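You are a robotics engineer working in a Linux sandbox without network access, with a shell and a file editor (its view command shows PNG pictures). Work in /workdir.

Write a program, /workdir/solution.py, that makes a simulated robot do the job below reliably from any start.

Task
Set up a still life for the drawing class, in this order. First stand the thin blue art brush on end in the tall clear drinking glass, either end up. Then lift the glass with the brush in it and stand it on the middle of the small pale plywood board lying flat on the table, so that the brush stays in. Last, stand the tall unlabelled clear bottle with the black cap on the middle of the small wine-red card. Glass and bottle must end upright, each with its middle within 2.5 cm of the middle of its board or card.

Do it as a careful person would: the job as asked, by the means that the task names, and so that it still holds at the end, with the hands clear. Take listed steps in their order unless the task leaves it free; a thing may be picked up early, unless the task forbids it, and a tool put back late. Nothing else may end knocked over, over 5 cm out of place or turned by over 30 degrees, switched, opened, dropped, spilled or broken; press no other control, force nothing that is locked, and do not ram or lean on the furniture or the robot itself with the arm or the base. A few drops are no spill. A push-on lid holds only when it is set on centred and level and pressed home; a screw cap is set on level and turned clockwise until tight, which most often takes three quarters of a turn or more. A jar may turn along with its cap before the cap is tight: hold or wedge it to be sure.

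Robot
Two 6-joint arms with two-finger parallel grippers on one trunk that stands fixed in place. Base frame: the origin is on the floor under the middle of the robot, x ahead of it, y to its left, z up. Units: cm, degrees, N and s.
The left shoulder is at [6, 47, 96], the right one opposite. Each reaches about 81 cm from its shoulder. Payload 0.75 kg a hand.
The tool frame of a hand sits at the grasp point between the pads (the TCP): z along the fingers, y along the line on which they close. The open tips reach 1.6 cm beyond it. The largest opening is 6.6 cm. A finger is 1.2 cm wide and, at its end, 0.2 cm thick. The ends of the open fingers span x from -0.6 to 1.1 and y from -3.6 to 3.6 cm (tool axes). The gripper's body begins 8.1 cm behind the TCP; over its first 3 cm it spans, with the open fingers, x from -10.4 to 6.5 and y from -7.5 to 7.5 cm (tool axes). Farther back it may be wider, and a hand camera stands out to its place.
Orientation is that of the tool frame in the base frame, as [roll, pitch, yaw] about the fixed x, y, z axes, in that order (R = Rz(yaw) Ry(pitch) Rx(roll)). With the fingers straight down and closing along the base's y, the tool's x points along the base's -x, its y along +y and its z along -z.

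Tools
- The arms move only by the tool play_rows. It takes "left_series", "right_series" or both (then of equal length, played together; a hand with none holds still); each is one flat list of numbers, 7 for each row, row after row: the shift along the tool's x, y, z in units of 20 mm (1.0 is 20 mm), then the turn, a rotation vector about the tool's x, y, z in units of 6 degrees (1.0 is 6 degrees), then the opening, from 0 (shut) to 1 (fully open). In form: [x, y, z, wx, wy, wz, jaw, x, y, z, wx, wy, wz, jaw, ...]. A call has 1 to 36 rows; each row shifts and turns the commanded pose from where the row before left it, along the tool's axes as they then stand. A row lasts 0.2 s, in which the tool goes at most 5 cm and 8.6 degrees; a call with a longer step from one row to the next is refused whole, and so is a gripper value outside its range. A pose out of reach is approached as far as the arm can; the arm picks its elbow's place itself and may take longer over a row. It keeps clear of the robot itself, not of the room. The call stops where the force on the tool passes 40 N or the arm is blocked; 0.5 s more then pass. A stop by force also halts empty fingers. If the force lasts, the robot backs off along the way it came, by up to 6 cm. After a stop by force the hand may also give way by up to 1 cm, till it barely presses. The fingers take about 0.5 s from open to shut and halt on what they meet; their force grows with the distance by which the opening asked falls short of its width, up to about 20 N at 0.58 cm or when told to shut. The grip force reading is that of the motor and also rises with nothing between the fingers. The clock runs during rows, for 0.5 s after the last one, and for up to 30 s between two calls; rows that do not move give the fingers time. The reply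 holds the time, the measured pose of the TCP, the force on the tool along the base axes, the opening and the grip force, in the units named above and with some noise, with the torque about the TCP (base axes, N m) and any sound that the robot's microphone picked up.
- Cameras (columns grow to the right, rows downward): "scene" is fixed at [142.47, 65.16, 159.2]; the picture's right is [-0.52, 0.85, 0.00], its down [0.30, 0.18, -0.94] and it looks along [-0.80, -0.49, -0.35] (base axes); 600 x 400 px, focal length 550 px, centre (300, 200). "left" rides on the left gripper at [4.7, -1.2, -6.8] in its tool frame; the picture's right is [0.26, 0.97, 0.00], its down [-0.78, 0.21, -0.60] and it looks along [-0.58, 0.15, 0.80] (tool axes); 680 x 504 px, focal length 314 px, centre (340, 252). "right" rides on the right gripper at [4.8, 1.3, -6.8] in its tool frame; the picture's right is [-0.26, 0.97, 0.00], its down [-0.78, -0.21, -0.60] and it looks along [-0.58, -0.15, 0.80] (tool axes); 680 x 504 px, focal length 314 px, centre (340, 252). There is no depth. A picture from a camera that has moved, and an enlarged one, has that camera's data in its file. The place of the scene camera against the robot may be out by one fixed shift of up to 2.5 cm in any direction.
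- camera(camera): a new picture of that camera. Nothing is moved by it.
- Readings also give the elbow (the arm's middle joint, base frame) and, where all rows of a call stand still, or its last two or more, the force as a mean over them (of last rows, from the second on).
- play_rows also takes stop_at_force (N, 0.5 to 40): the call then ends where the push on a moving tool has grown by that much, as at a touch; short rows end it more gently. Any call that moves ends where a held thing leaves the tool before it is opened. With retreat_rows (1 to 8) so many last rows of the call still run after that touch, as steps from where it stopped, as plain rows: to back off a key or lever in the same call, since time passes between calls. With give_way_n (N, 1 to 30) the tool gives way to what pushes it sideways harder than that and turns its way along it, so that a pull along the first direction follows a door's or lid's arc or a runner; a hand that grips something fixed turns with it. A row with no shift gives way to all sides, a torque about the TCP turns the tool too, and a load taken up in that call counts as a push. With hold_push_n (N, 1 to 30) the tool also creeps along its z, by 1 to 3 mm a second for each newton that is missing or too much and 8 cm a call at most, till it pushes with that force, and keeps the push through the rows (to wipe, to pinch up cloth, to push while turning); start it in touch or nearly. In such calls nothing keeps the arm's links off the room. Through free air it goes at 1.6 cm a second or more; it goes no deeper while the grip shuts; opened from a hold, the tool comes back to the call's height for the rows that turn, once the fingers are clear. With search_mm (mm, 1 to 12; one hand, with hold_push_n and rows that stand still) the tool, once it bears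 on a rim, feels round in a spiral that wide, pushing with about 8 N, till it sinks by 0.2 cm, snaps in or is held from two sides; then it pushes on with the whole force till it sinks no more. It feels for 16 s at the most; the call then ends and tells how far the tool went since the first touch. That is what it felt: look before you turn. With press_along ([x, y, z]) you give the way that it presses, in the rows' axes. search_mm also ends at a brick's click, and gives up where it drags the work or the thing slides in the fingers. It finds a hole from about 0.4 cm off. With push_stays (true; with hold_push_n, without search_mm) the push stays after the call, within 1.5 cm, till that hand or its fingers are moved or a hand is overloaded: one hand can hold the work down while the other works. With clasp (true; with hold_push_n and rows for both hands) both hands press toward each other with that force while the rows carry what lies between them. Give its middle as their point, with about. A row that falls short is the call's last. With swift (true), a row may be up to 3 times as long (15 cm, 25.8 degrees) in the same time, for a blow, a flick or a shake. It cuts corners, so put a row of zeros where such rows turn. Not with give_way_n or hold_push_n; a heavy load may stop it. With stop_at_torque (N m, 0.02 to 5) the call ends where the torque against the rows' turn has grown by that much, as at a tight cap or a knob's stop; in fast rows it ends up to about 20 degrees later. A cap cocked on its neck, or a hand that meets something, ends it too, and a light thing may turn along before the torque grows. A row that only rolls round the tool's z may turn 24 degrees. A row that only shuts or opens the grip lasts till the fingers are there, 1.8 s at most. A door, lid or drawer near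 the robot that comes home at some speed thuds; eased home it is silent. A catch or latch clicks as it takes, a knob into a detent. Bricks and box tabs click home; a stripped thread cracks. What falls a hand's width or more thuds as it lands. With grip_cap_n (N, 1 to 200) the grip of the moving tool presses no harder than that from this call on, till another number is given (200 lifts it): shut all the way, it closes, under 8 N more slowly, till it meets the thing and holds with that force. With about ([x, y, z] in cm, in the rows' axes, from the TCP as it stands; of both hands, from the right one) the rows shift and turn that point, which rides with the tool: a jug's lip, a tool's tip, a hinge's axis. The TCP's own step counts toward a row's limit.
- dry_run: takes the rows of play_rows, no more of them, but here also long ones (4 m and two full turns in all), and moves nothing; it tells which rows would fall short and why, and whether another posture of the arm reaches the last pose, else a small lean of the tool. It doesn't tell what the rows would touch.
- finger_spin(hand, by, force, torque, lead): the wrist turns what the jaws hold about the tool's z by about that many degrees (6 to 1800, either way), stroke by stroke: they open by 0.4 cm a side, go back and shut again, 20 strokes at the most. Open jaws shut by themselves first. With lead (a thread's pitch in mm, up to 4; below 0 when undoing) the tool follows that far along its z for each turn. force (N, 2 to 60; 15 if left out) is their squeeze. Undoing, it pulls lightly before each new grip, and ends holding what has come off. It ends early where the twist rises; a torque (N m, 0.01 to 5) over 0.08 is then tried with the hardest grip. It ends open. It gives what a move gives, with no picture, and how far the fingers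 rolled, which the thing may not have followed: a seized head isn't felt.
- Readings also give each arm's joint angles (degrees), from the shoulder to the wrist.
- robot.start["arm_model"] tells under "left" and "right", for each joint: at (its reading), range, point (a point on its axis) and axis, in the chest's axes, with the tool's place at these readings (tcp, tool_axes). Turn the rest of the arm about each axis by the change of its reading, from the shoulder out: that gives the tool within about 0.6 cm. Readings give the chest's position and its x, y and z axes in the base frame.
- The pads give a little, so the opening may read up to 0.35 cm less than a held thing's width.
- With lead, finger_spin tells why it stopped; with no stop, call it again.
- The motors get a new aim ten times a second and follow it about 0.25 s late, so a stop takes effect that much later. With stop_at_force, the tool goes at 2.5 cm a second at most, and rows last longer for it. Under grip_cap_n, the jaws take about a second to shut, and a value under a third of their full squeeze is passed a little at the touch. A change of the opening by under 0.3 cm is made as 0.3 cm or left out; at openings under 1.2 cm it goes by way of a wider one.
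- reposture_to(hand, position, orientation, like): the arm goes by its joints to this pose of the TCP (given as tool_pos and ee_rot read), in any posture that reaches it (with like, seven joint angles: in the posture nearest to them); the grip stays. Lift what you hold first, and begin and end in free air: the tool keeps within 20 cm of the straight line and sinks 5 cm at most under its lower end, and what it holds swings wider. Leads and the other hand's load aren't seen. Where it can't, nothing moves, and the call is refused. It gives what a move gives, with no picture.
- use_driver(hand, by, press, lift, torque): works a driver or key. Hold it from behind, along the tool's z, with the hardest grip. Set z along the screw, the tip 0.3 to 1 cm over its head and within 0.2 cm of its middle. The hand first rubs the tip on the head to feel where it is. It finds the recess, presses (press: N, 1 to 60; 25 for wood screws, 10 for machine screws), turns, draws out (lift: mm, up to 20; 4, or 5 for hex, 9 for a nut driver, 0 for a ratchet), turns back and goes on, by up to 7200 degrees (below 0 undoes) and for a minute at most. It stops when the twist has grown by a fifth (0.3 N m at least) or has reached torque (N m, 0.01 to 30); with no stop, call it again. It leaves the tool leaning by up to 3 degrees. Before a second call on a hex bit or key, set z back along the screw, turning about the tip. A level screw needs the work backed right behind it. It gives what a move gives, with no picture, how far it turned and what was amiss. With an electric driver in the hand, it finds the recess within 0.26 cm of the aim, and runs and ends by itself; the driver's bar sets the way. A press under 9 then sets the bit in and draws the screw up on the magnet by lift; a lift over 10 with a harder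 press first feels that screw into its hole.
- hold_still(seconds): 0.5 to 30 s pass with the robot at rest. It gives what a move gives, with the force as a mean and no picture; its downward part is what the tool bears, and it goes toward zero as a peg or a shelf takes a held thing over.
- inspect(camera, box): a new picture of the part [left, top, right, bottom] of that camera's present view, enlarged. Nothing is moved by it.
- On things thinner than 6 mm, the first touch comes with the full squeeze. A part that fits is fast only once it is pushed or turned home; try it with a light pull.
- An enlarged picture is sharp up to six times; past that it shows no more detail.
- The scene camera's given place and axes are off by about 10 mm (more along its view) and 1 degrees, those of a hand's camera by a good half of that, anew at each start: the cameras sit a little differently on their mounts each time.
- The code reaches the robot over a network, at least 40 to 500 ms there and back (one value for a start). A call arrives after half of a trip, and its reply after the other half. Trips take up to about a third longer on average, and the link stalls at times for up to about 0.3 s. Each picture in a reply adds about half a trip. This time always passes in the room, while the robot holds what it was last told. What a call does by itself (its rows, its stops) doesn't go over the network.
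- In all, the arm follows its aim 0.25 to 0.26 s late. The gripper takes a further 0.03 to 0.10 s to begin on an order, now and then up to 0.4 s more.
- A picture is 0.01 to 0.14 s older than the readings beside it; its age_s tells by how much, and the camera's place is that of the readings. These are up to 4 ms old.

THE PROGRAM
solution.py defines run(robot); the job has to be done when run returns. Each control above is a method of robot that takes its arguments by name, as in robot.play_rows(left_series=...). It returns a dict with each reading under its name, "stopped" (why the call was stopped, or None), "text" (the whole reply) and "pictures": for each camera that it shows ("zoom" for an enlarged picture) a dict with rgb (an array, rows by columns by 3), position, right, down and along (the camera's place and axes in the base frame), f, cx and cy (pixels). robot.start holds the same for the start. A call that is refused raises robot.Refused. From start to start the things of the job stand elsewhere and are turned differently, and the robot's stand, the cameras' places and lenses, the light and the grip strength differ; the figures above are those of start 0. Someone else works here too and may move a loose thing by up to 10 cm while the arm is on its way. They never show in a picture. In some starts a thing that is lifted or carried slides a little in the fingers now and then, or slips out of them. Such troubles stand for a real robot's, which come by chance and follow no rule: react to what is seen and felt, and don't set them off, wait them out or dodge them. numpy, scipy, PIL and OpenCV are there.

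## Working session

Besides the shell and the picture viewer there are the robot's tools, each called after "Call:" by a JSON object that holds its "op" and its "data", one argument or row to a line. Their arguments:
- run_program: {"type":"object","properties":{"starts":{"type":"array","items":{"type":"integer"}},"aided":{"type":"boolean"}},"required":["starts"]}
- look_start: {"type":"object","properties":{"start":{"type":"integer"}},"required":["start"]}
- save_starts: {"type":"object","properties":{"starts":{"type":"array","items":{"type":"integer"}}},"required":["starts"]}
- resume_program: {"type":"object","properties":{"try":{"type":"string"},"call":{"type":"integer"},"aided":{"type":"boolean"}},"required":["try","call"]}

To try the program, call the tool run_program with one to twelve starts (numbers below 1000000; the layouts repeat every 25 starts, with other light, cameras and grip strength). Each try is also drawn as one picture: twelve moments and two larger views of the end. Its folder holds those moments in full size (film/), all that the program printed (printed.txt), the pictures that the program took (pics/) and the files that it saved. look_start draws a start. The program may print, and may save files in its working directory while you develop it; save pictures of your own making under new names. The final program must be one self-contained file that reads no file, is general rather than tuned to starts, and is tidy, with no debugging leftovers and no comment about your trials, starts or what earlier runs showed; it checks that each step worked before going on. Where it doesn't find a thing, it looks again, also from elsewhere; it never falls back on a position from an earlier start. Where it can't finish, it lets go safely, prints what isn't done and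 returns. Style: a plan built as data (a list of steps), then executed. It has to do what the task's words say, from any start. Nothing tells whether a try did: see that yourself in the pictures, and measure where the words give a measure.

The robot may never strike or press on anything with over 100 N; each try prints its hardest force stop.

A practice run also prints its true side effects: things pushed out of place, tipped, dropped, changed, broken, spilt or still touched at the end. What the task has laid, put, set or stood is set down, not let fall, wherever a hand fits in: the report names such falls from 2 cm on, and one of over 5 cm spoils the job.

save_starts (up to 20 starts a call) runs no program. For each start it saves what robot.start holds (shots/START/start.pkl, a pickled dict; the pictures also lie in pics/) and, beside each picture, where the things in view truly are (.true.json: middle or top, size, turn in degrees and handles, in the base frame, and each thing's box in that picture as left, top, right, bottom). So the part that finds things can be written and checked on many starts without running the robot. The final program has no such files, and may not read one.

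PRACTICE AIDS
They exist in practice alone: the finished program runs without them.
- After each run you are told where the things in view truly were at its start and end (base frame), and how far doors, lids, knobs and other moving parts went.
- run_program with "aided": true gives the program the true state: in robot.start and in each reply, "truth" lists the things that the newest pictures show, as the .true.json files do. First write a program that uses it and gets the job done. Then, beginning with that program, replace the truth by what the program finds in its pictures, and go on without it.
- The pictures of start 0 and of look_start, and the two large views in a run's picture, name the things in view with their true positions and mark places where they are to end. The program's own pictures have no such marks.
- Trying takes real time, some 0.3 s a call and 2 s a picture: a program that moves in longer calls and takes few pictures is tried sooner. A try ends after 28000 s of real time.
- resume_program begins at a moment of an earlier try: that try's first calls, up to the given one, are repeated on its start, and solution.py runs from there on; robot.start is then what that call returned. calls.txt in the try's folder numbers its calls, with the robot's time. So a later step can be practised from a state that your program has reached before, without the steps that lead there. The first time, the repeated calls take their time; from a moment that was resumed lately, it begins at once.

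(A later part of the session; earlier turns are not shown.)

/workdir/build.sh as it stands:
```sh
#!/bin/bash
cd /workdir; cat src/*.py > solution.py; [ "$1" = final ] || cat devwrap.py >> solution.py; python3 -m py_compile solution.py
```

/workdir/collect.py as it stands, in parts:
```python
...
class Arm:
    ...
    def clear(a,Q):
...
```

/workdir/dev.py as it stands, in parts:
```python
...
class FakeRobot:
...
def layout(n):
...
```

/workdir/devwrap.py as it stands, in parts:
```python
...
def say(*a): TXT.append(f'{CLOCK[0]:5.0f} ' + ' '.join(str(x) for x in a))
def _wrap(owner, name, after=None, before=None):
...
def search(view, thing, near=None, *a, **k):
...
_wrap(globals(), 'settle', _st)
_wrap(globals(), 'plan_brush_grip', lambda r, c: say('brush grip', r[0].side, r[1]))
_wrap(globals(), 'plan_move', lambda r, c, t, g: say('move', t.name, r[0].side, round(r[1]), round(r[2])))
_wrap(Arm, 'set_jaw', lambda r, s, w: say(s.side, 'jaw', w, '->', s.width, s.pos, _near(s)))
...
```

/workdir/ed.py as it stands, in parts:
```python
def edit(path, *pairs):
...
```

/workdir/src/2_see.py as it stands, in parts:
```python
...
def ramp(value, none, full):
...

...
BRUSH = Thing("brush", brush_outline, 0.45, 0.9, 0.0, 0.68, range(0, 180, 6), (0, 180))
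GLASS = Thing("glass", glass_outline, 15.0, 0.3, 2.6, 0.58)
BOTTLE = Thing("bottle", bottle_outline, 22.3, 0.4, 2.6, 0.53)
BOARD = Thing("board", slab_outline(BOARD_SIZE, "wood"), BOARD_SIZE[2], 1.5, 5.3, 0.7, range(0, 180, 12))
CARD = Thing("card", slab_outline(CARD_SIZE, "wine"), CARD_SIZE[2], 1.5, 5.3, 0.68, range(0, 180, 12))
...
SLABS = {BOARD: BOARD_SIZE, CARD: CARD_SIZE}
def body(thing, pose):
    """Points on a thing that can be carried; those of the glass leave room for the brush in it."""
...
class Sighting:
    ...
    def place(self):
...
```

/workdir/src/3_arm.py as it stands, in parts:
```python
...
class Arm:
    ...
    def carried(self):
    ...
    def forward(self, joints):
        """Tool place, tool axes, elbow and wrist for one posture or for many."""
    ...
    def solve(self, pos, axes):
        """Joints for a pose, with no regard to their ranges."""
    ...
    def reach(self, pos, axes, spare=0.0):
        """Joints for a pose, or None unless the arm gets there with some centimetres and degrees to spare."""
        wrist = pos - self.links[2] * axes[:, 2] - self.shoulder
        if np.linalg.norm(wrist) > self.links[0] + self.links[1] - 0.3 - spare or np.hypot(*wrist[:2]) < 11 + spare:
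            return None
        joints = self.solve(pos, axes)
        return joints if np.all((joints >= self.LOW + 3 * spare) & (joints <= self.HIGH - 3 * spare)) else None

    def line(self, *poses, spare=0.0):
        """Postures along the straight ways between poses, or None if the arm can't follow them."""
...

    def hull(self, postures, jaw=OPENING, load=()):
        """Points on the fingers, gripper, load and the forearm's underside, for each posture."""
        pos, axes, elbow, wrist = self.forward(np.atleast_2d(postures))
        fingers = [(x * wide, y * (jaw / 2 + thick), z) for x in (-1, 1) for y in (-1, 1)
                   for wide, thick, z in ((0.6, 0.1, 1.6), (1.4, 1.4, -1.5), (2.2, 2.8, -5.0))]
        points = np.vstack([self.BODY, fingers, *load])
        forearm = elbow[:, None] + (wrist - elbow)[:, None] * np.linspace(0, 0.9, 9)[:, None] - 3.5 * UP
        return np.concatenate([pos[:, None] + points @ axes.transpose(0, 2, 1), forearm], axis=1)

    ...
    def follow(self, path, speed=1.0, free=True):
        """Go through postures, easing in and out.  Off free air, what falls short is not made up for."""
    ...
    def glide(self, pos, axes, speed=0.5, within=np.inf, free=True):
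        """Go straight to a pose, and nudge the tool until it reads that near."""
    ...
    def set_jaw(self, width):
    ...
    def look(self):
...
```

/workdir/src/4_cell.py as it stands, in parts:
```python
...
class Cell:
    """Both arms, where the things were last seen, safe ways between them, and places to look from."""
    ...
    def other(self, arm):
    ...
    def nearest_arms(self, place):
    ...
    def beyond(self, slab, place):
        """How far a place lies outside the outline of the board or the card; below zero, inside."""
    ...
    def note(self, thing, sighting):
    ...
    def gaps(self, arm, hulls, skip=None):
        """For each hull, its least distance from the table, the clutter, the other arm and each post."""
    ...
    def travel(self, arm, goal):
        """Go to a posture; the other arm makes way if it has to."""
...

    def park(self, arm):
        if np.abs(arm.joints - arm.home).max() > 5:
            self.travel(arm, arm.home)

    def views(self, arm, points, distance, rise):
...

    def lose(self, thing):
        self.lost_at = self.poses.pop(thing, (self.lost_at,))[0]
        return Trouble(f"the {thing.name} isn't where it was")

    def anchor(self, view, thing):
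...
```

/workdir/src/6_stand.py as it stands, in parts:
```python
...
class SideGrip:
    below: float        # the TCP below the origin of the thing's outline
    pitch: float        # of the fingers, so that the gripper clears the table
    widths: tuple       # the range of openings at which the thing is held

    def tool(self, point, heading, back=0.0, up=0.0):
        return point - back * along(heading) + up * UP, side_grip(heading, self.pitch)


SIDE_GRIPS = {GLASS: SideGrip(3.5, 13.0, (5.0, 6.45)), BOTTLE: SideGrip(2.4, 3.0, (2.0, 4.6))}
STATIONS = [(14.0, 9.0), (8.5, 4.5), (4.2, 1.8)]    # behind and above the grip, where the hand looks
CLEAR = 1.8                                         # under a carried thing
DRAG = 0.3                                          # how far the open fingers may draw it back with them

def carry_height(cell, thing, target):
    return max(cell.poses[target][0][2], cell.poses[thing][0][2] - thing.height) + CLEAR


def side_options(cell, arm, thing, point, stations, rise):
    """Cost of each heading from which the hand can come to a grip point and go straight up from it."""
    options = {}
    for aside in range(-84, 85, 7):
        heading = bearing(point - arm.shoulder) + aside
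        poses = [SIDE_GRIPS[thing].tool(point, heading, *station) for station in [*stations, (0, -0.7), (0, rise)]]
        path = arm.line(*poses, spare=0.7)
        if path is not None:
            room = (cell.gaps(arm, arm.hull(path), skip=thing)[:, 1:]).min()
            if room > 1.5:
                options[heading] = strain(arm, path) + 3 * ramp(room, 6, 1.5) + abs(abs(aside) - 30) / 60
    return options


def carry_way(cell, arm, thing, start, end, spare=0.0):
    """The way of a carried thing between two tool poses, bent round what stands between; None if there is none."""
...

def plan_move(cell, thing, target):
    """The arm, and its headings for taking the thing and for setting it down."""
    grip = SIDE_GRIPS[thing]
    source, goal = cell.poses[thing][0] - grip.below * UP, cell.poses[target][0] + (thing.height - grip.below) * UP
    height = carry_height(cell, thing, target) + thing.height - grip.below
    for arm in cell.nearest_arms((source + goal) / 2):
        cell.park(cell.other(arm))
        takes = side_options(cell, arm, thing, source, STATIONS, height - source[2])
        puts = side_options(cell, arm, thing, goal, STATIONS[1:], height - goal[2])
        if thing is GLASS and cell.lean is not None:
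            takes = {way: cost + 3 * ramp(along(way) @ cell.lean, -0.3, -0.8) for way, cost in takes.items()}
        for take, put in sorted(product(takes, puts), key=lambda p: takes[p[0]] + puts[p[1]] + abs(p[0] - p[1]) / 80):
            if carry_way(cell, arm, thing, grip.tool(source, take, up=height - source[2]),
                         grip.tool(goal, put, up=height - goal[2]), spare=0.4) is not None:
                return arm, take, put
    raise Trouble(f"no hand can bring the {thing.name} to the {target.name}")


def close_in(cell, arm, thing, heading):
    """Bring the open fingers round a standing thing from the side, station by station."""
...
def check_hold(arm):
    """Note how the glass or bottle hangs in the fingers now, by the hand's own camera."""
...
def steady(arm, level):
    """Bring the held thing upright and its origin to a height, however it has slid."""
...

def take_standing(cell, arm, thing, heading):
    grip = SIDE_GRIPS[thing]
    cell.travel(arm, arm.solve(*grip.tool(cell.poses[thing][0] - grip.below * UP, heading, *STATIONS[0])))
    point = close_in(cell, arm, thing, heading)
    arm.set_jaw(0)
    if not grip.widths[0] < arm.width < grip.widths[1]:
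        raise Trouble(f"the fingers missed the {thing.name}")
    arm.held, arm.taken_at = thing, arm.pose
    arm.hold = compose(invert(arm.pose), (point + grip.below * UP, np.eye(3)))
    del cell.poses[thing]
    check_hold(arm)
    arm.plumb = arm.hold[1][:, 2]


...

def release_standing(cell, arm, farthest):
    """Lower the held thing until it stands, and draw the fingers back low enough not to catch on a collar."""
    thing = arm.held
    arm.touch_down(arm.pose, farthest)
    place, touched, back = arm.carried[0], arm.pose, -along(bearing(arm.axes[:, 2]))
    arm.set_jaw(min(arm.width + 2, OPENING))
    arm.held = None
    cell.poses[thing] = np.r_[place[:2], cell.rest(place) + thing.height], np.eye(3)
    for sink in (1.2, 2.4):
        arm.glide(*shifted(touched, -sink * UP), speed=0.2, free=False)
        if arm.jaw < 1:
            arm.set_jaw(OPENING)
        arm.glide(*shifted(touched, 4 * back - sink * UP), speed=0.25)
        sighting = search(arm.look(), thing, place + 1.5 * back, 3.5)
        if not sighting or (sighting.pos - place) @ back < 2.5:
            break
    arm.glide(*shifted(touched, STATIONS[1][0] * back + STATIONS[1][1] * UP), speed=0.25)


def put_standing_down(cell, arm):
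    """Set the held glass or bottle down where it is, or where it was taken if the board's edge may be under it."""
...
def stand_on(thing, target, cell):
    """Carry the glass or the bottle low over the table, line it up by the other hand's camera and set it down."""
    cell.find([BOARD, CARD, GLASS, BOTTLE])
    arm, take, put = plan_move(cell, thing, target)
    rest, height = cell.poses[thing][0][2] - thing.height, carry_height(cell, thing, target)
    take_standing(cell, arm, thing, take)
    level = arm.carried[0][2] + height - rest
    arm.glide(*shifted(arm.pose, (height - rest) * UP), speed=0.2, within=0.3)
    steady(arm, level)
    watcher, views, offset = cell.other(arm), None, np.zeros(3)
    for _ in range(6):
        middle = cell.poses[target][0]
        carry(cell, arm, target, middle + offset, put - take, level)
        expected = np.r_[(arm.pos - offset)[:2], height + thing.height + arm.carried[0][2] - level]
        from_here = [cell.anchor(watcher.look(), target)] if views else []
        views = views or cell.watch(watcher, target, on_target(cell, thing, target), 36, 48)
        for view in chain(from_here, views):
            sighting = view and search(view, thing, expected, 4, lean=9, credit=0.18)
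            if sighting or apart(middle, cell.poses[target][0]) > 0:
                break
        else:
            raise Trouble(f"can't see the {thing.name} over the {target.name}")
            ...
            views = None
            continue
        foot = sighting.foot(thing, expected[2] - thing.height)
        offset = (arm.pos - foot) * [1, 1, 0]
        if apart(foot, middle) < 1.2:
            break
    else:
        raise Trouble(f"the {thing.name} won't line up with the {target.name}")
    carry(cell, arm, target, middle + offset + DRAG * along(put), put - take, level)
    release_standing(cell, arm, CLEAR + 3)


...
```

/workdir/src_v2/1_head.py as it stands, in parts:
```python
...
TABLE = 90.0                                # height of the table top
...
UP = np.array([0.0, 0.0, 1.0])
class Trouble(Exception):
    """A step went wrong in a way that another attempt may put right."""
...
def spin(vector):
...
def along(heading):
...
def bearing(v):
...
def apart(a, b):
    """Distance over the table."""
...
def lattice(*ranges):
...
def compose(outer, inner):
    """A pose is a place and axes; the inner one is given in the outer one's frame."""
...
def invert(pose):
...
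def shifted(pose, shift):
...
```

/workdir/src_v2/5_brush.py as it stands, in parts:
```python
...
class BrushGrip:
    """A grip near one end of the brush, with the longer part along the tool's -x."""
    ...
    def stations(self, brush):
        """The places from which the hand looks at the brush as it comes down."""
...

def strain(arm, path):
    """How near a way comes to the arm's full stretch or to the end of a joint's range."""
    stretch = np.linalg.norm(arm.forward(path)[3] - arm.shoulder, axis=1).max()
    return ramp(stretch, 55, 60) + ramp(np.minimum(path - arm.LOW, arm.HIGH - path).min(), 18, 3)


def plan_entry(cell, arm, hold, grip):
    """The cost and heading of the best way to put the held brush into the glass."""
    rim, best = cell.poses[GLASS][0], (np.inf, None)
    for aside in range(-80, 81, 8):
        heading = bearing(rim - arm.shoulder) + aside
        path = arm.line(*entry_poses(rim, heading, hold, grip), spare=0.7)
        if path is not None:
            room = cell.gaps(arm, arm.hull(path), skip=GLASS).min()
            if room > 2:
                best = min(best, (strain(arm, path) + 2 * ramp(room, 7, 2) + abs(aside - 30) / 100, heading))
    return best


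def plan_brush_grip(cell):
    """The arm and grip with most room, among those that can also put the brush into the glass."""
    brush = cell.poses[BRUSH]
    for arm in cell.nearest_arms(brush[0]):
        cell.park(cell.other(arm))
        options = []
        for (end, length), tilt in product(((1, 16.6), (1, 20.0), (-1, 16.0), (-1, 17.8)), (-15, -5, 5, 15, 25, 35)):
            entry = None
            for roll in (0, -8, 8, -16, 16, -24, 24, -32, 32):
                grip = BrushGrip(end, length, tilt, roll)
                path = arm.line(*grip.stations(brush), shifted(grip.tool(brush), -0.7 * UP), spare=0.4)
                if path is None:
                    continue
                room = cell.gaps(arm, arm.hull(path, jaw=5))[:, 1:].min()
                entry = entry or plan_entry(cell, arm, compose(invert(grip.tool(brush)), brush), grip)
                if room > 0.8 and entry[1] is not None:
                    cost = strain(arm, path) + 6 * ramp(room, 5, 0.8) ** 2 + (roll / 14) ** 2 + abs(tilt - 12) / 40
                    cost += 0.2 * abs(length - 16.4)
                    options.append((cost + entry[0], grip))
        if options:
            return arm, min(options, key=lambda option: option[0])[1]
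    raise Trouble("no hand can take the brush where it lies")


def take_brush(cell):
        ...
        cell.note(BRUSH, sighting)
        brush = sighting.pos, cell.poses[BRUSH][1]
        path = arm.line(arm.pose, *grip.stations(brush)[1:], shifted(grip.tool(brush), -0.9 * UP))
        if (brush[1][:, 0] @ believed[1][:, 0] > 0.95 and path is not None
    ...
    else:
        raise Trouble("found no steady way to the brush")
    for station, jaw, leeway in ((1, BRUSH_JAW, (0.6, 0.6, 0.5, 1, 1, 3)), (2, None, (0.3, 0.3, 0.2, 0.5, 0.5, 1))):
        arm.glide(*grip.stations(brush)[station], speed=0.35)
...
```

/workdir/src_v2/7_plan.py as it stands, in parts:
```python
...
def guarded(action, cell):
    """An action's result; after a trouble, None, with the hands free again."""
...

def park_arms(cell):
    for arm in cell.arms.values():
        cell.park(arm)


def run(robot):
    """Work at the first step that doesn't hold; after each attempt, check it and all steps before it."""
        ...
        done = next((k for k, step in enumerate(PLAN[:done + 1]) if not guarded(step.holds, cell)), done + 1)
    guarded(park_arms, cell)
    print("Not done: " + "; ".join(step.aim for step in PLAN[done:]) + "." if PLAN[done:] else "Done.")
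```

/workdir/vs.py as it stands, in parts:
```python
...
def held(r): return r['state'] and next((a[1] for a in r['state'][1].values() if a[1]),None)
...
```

```bash
cd /workdir && git status 2>/dev/null | head -1; mv src/5_brush.py src/6_brush.py && mv src/6_stand.py src/5_stand.py && python3 - <<'EOF'
from ed import edit
edit('src/3_arm.py',
('''    def hull(self, postures''','''    def strain(self, path):
        """How near a way comes to the arm's full stretch or to the end of a joint's range."""
        stretch = np.linalg.norm(self.forward(path)[3] - self.shoulder, axis=1).max()
        return ramp(stretch, 55, 60) + ramp(np.minimum(path - self.LOW, self.HIGH - path).min(), 18, 3)

    def hull(self, postures'''))
edit('src/4_cell.py',
('''    def park(self, arm):
        if np.abs(arm.joints - arm.home).max() > 5:
            self.travel(arm, arm.home)
''','''    def park(self, *arms):
        for arm in arms or self.arms.values():
            if np.abs(arm.joints - arm.home).max() > 5:
                self.travel(arm, arm.home)
'''),
('''    def lose(self, thing):
        self.lost_at = self.poses.pop(thing, (self.lost_at,))[0]
        return Trouble(f"the {thing.name} isn't where it was")
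''','''    def lose(self, thing, why="isn't where it was"):
        """Forget a thing's place, so that it is looked for again."""
        self.lost_at = self.poses.pop(thing, (self.lost_at,))[0]
        return Trouble(f"the {thing.name} {why}")
'''))
edit('src/7_plan.py',
('''def park_arms(cell):
    for arm in cell.arms.values():
        cell.park(arm)


''',''),("guarded(park_arms, cell)","guarded(Cell.park, cell)"))
edit('src/5_stand.py',
("    widths: tuple       # the range of openings at which the thing is held\n","    widths: tuple       # the range of openings at which the thing is held\n    over: Thing         # what it has to clear on its way\n"),
("SIDE_GRIPS = {GLASS: SideGrip(3.5, 13.0, (5.0, 6.45)), BOTTLE: SideGrip(2.4, 3.0, (2.0, 4.6))}","SIDE_GRIPS = {GLASS: SideGrip(3.5, 13.0, (5.0, 6.45), BOARD), BOTTLE: SideGrip(2.4, 3.0, (2.0, 4.6), CARD)}"),
(("def carry_height(","def side_options"),'''def carry_height(cell, thing):
    """The height of a thing's origin while it is carried."""
    return max(TABLE + SIDE_GRIPS[thing].over.height + thing.height, cell.poses[thing][0][2]) + CLEAR


'''),
("strain(arm, path)","arm.strain(path)"),
(("def plan_move(","    for arm in cell.nearest_arms((source"),'''def plan_move(cell, thing, place):
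    """The arm, and its headings for taking a thing and for setting it down on a place; None if there is none."""
    grip = SIDE_GRIPS[thing]
    source, goal = cell.poses[thing][0] - grip.below * UP, place + (thing.height - grip.below) * UP
    height = carry_height(cell, thing) - grip.below
'''),
('''    raise Trouble(f"no hand can bring the {thing.name} to the {target.name}")
''','''    return None
'''),
(("def take_standing(","def release_standing"),'''def lift_standing(cell, arm, thing, heading):
    """Grip a standing thing and raise it for carrying; gives the height at which this arm then has its origin."""
    grip, rise = SIDE_GRIPS[thing], carry_height(cell, thing) - cell.poses[thing][0][2]
    cell.travel(arm, arm.solve(*grip.tool(cell.poses[thing][0] - grip.below * UP, heading, *STATIONS[0])))
    point = close_in(cell, arm, thing, heading)
    arm.set_jaw(0)
    if not grip.widths[0] < arm.width < grip.widths[1]:
        raise Trouble(f"the fingers missed the {thing.name}")
    arm.held, arm.taken_at = thing, arm.pose
    arm.hold = compose(invert(arm.pose), (point + grip.below * UP, np.eye(3)))
    del cell.poses[thing]
    check_hold(arm)
    arm.plumb, level = arm.hold[1][:, 2], arm.carried[0][2] + rise
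    arm.glide(*shifted(arm.pose, rise * UP), speed=0.2, within=0.3)
    steady(arm, level)
    return level


def carry(cell, arm, place, swivel, level):
    """Take the held thing over a place, with a look at the hold before it can pass an edge there."""
    for short_of in (14.5, 0):
        end = np.r_[place[:2], arm.pos[2] + level - arm.carried[0][2]], spin(swivel * UP) @ arm.taken_at[1]
        path = carry_way(cell, arm, arm.held, arm.pose, end)
        if path is None:
            raise Trouble(f"there is no clear way for the {arm.held.name}")
        count = np.argmax([apart(pos, place) < short_of for pos in arm.forward(path)[0]] + [True])
        if count > 1:
            arm.follow(path[:count], 0.3)
            steady(arm, level)


'''),
(("    arm, take, put = plan_move(cell, thing, target)","    watcher, views"),'''    move = plan_move(cell, thing, cell.poses[target][0])
    if not move:
        raise cell.lose(thing, f"can't be brought to the {target.name}")
    arm, take, put = move
    height = carry_height(cell, thing)
    level = lift_standing(cell, arm, thing, take)
'''),
("carry(cell, arm, target, middle + offset, put - take, level)","carry(cell, arm, middle + offset, put - take, level)"),
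("height + thing.height + arm.carried[0][2] - level]","height + arm.carried[0][2] - level]"),
("carry(cell, arm, target, middle + offset + DRAG","carry(cell, arm, middle + offset + DRAG"),
)
edit('src/6_brush.py',
(("def strain(arm, path):","def plan_entry"),""),
("best = min(best, (strain(arm, path) + 2","best = min(best, (arm.strain(path) + 2"),
(("def plan_brush_grip(cell):","    for station, jaw, leeway in"),'''def room_at_brush(cell, arm, path):
    """How far a hand stays from the other things as it comes down to the brush."""
    return min(cell.gaps(arm, arm.hull(path, jaw=5))[:, 1:].min(), 3 * cell.beyond(BOARD, arm.forward(path[-1])[0]) - 5)


def plan_brush_grip(cell, least_room):
    """The best arm and grip among those that can also put the brush into the glass; None if there is none."""
    brush = cell.poses[BRUSH]
    for arm in cell.nearest_arms(brush[0]):
        cell.park(cell.other(arm))
        options = []
        for (end, length), tilt in product(((1, 16.6), (1, 20.0), (-1, 16.0), (-1, 17.8)), range(-15, 36, 10)):
            entry = None
            for roll in range(-32, 33, 8):
                grip = BrushGrip(end, length, tilt, roll)
                path = arm.line(*grip.stations(brush), shifted(grip.tool(brush), -0.7 * UP), spare=0.4)
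                room = -np.inf if path is None else room_at_brush(cell, arm, path)
                if room > least_room:
                    entry = entry or plan_entry(cell, arm, compose(invert(grip.tool(brush)), brush), grip)
                    cost = arm.strain(path) + 6 * ramp(room, 5, 0.8) ** 2 + (roll / 14) ** 2 + abs(tilt - 12) / 40
                    if entry[1] is not None:
                        options.append((cost + 0.2 * abs(length - 16.4) + entry[0], grip))
        if options:
            return arm, min(options, key=lambda option: option[0])[1]
    return None


def make_room(cell):
    """Stand the glass aside, if there is a free spot that leaves a hand room to take the brush."""
    cell.park()
    stood, brush = cell.poses[GLASS], body(BRUSH, cell.poses[BRUSH])
    spots = [spot for spot in lattice(range(45, 61, 5), range(-45, 16, 5), [TABLE])
             if min(apart(spot, point) for point in brush) > 10 and apart(spot, cell.poses[BOTTLE][0]) > 18
             and min(cell.beyond(slab, spot) for slab in SLABS) > 7]
    for spot in sorted(spots, key=partial(apart, stood[0])):
        cell.poses[GLASS] = spot + GLASS.height * UP, stood[1]
        helps = plan_brush_grip(cell, 4.5)
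        cell.poses[GLASS] = stood
        move = helps and plan_move(cell, GLASS, spot)
        if move:
            arm, take, put = move
            carry(cell, arm, spot, put - take, lift_standing(cell, arm, GLASS, take))
            put_standing_down(cell, arm)
            return


def take_brush(cell):
    """Pinch the brush off the table, steering by the hand's own camera."""
    for room in (2.0, 3.0, 4.0):
        plan = plan_brush_grip(cell, room)
        if not plan:
            make_room(cell)
            plan = plan_brush_grip(cell, 1.0)
        if not plan:
            raise cell.lose(BRUSH, "lies where no hand can take it")
        (arm, grip), believed = plan, cell.poses[BRUSH]
        cell.travel(arm, arm.solve(*grip.stations(believed)[0]))
        sighting = search(arm.look(), BRUSH, believed[0], 8)
        if not sighting:
            raise cell.lose(BRUSH)
        cell.note(BRUSH, sighting)
        brush = sighting.pos, cell.poses[BRUSH][1]
        path = arm.line(arm.pose, *grip.stations(brush)[1:], shifted(grip.tool(brush), -0.9 * UP))
        if brush[1][:, 0] @ believed[1][:, 0] > 0.95 and path is not None and room_at_brush(cell, arm, path) > 0.8:
            break
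    else:
        raise Trouble("found no steady way to the brush")
'''))
edit('devwrap.py',
("_wrap(globals(), 'plan_brush_grip', lambda r, c: say('brush grip', r[0].side, r[1]))","_wrap(globals(), 'plan_brush_grip', lambda r, c, room: say('brush grip', room, r and (r[0].side, r[1]), 'glass', c.poses[GLASS][0]))"),
("say('move', t.name, r[0].side, round(r[1]), round(r[2])))","say('move', t.name, g, r and (r[0].side, round(r[1]), round(r[2]))))"))
EOF
./build.sh; cat > p6.py <<'EOF'
from dev import *
import dev
from multiprocessing import Pool
Cell.park=lambda s,*a:None
MOVED=[]
dev.lift_standing=lambda c,a,t,h: 0
def _carry(c,arm,spot,sw,l): MOVED.append(spot); c.poses[GLASS]=spot+15*UP,np.eye(3)
dev.carry=_carry; dev.put_standing_down=lambda c,a:None
def job(a):
    n,seed=a; rng=np.random.default_rng(seed*100+n)
    c=Cell(FakeRobot(n)); c.poses=layout(n); p,R=q=c.poses[BRUSH]
    while seed>2:
        q=p+along(rng.uniform(0,360))*rng.uniform(4,10),spin(rng.uniform(-10,10)*UP)@R; B=body(BRUSH,q)
        if B[:,0].min()>41 and B[:,0].max()<78 and min(apart(b,c.poses[GLASS][0]) for b in B)>3.8 and min(c.beyond(BOARD,b) for b in B)>.7: break
    c.poses[BRUSH]=q
    for th,(p,R) in c.poses.items(): c.poses[th]=(p+np.r_[rng.uniform(-1.5,1.5,2),0],R)
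    tag='moved' if seed>2 else 'base'
    if plan_brush_grip(c,2): return n,tag,'ok'
    info=f'{c.poses[BRUSH][0][:2]} {bearing(c.poses[BRUSH][1][:,0]):.0f} glass {c.poses[GLASS][0][:2]}'; t=time.time()
    MOVED.clear(); make_room(c); r=plan_brush_grip(c,1); t=time.time()-t; del c.poses[BRUSH]
    return n,tag,('room' if MOVED else 'tight') if r else 'FAIL',info,MOVED[:],r and r[1],bool(plan_move(c,GLASS,c.poses[BOARD][0])),round(t)
with Pool(2) as p: Q=p.map(job,[(n,s) for n in range(25) for s in range(16)])
for q in Q:
    if q[2]!='ok': print(q)
from collections import Counter
print(Counter(q[1:3] for q in Q))
EOF
time OMP_NUM_THREADS=1 timeout 560 python3 p6.py
```

```text
(1, 'moved', 'room', '[ 60.16 -20.04] -157 glass [ 45.2 -22.3]', [array([ 45., -15.,  90.])], BrushGrip(end=-1, length=17.8, tilt=15, roll=16), True, 1)
(2, 'moved', 'room', '[ 57.31 -28.97] -137 glass [ 44.97 -32.37]', [array([ 45., -25.,  90.])], BrushGrip(end=-1, length=17.8, tilt=35, roll=8), True, 1)
(6, 'moved', 'room', '[ 59.26 -16.52] -134 glass [ 46.07 -23.62]', [array([ 45., -40.,  90.])], BrushGrip(end=-1, length=16.0, tilt=15, roll=0), True, 1)
(6, 'moved', 'room', '[ 56.69 -20.88] -132 glass [ 45.8  -25.36]', [array([ 60., -35.,  90.])], BrushGrip(end=-1, length=16.0, tilt=15, roll=-16), True, 1)
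(6, 'moved', 'room', '[ 62.18 -14.34] -136 glass [ 46.52 -25.13]', [array([ 45., -35.,  90.])], BrushGrip(end=-1, length=16.0, tilt=15, roll=-8), True, 1)
(8, 'moved', 'room', '[ 66.86 -28.06] 64 glass [ 55.07 -27.75]', [array([ 50., -30.,  90.])], BrushGrip(end=1, length=16.6, tilt=35, roll=0), True, 1)
(14, 'moved', 'room', '[ 64.83 -27.1 ] 21 glass [ 60.95 -25.3 ]', [array([ 60., -40.,  90.])], BrushGrip(end=1, length=16.6, tilt=15, roll=-24), True, 0)
(14, 'moved', 'room', '[ 63.78 -29.69] 15 glass [ 60.65 -24.32]', [array([ 45., -25.,  90.])], BrushGrip(end=1, length=16.6, tilt=15, roll=8), True, 1)
(15, 'moved', 'room', '[ 54.85 -15.45] 56 glass [56.93 -4.04]', [array([45., -5., 90.])], BrushGrip(end=1, length=16.6, tilt=15, roll=0), True, 1)
(18, 'base', 'room', '[ 60.89 -10.73] -83 glass [ 51.6  -12.29]', [array([ 50., -10.,  90.])], BrushGrip(end=-1, length=17.8, tilt=25, roll=-16), True, 0)
Counter({('moved', 'ok'): 316, ('base', 'ok'): 74, ('moved', 'room'): 9, ('base', 'room'): 1})
real	1m36.328s
user	2m55.996s
sys	0m2.125s
```

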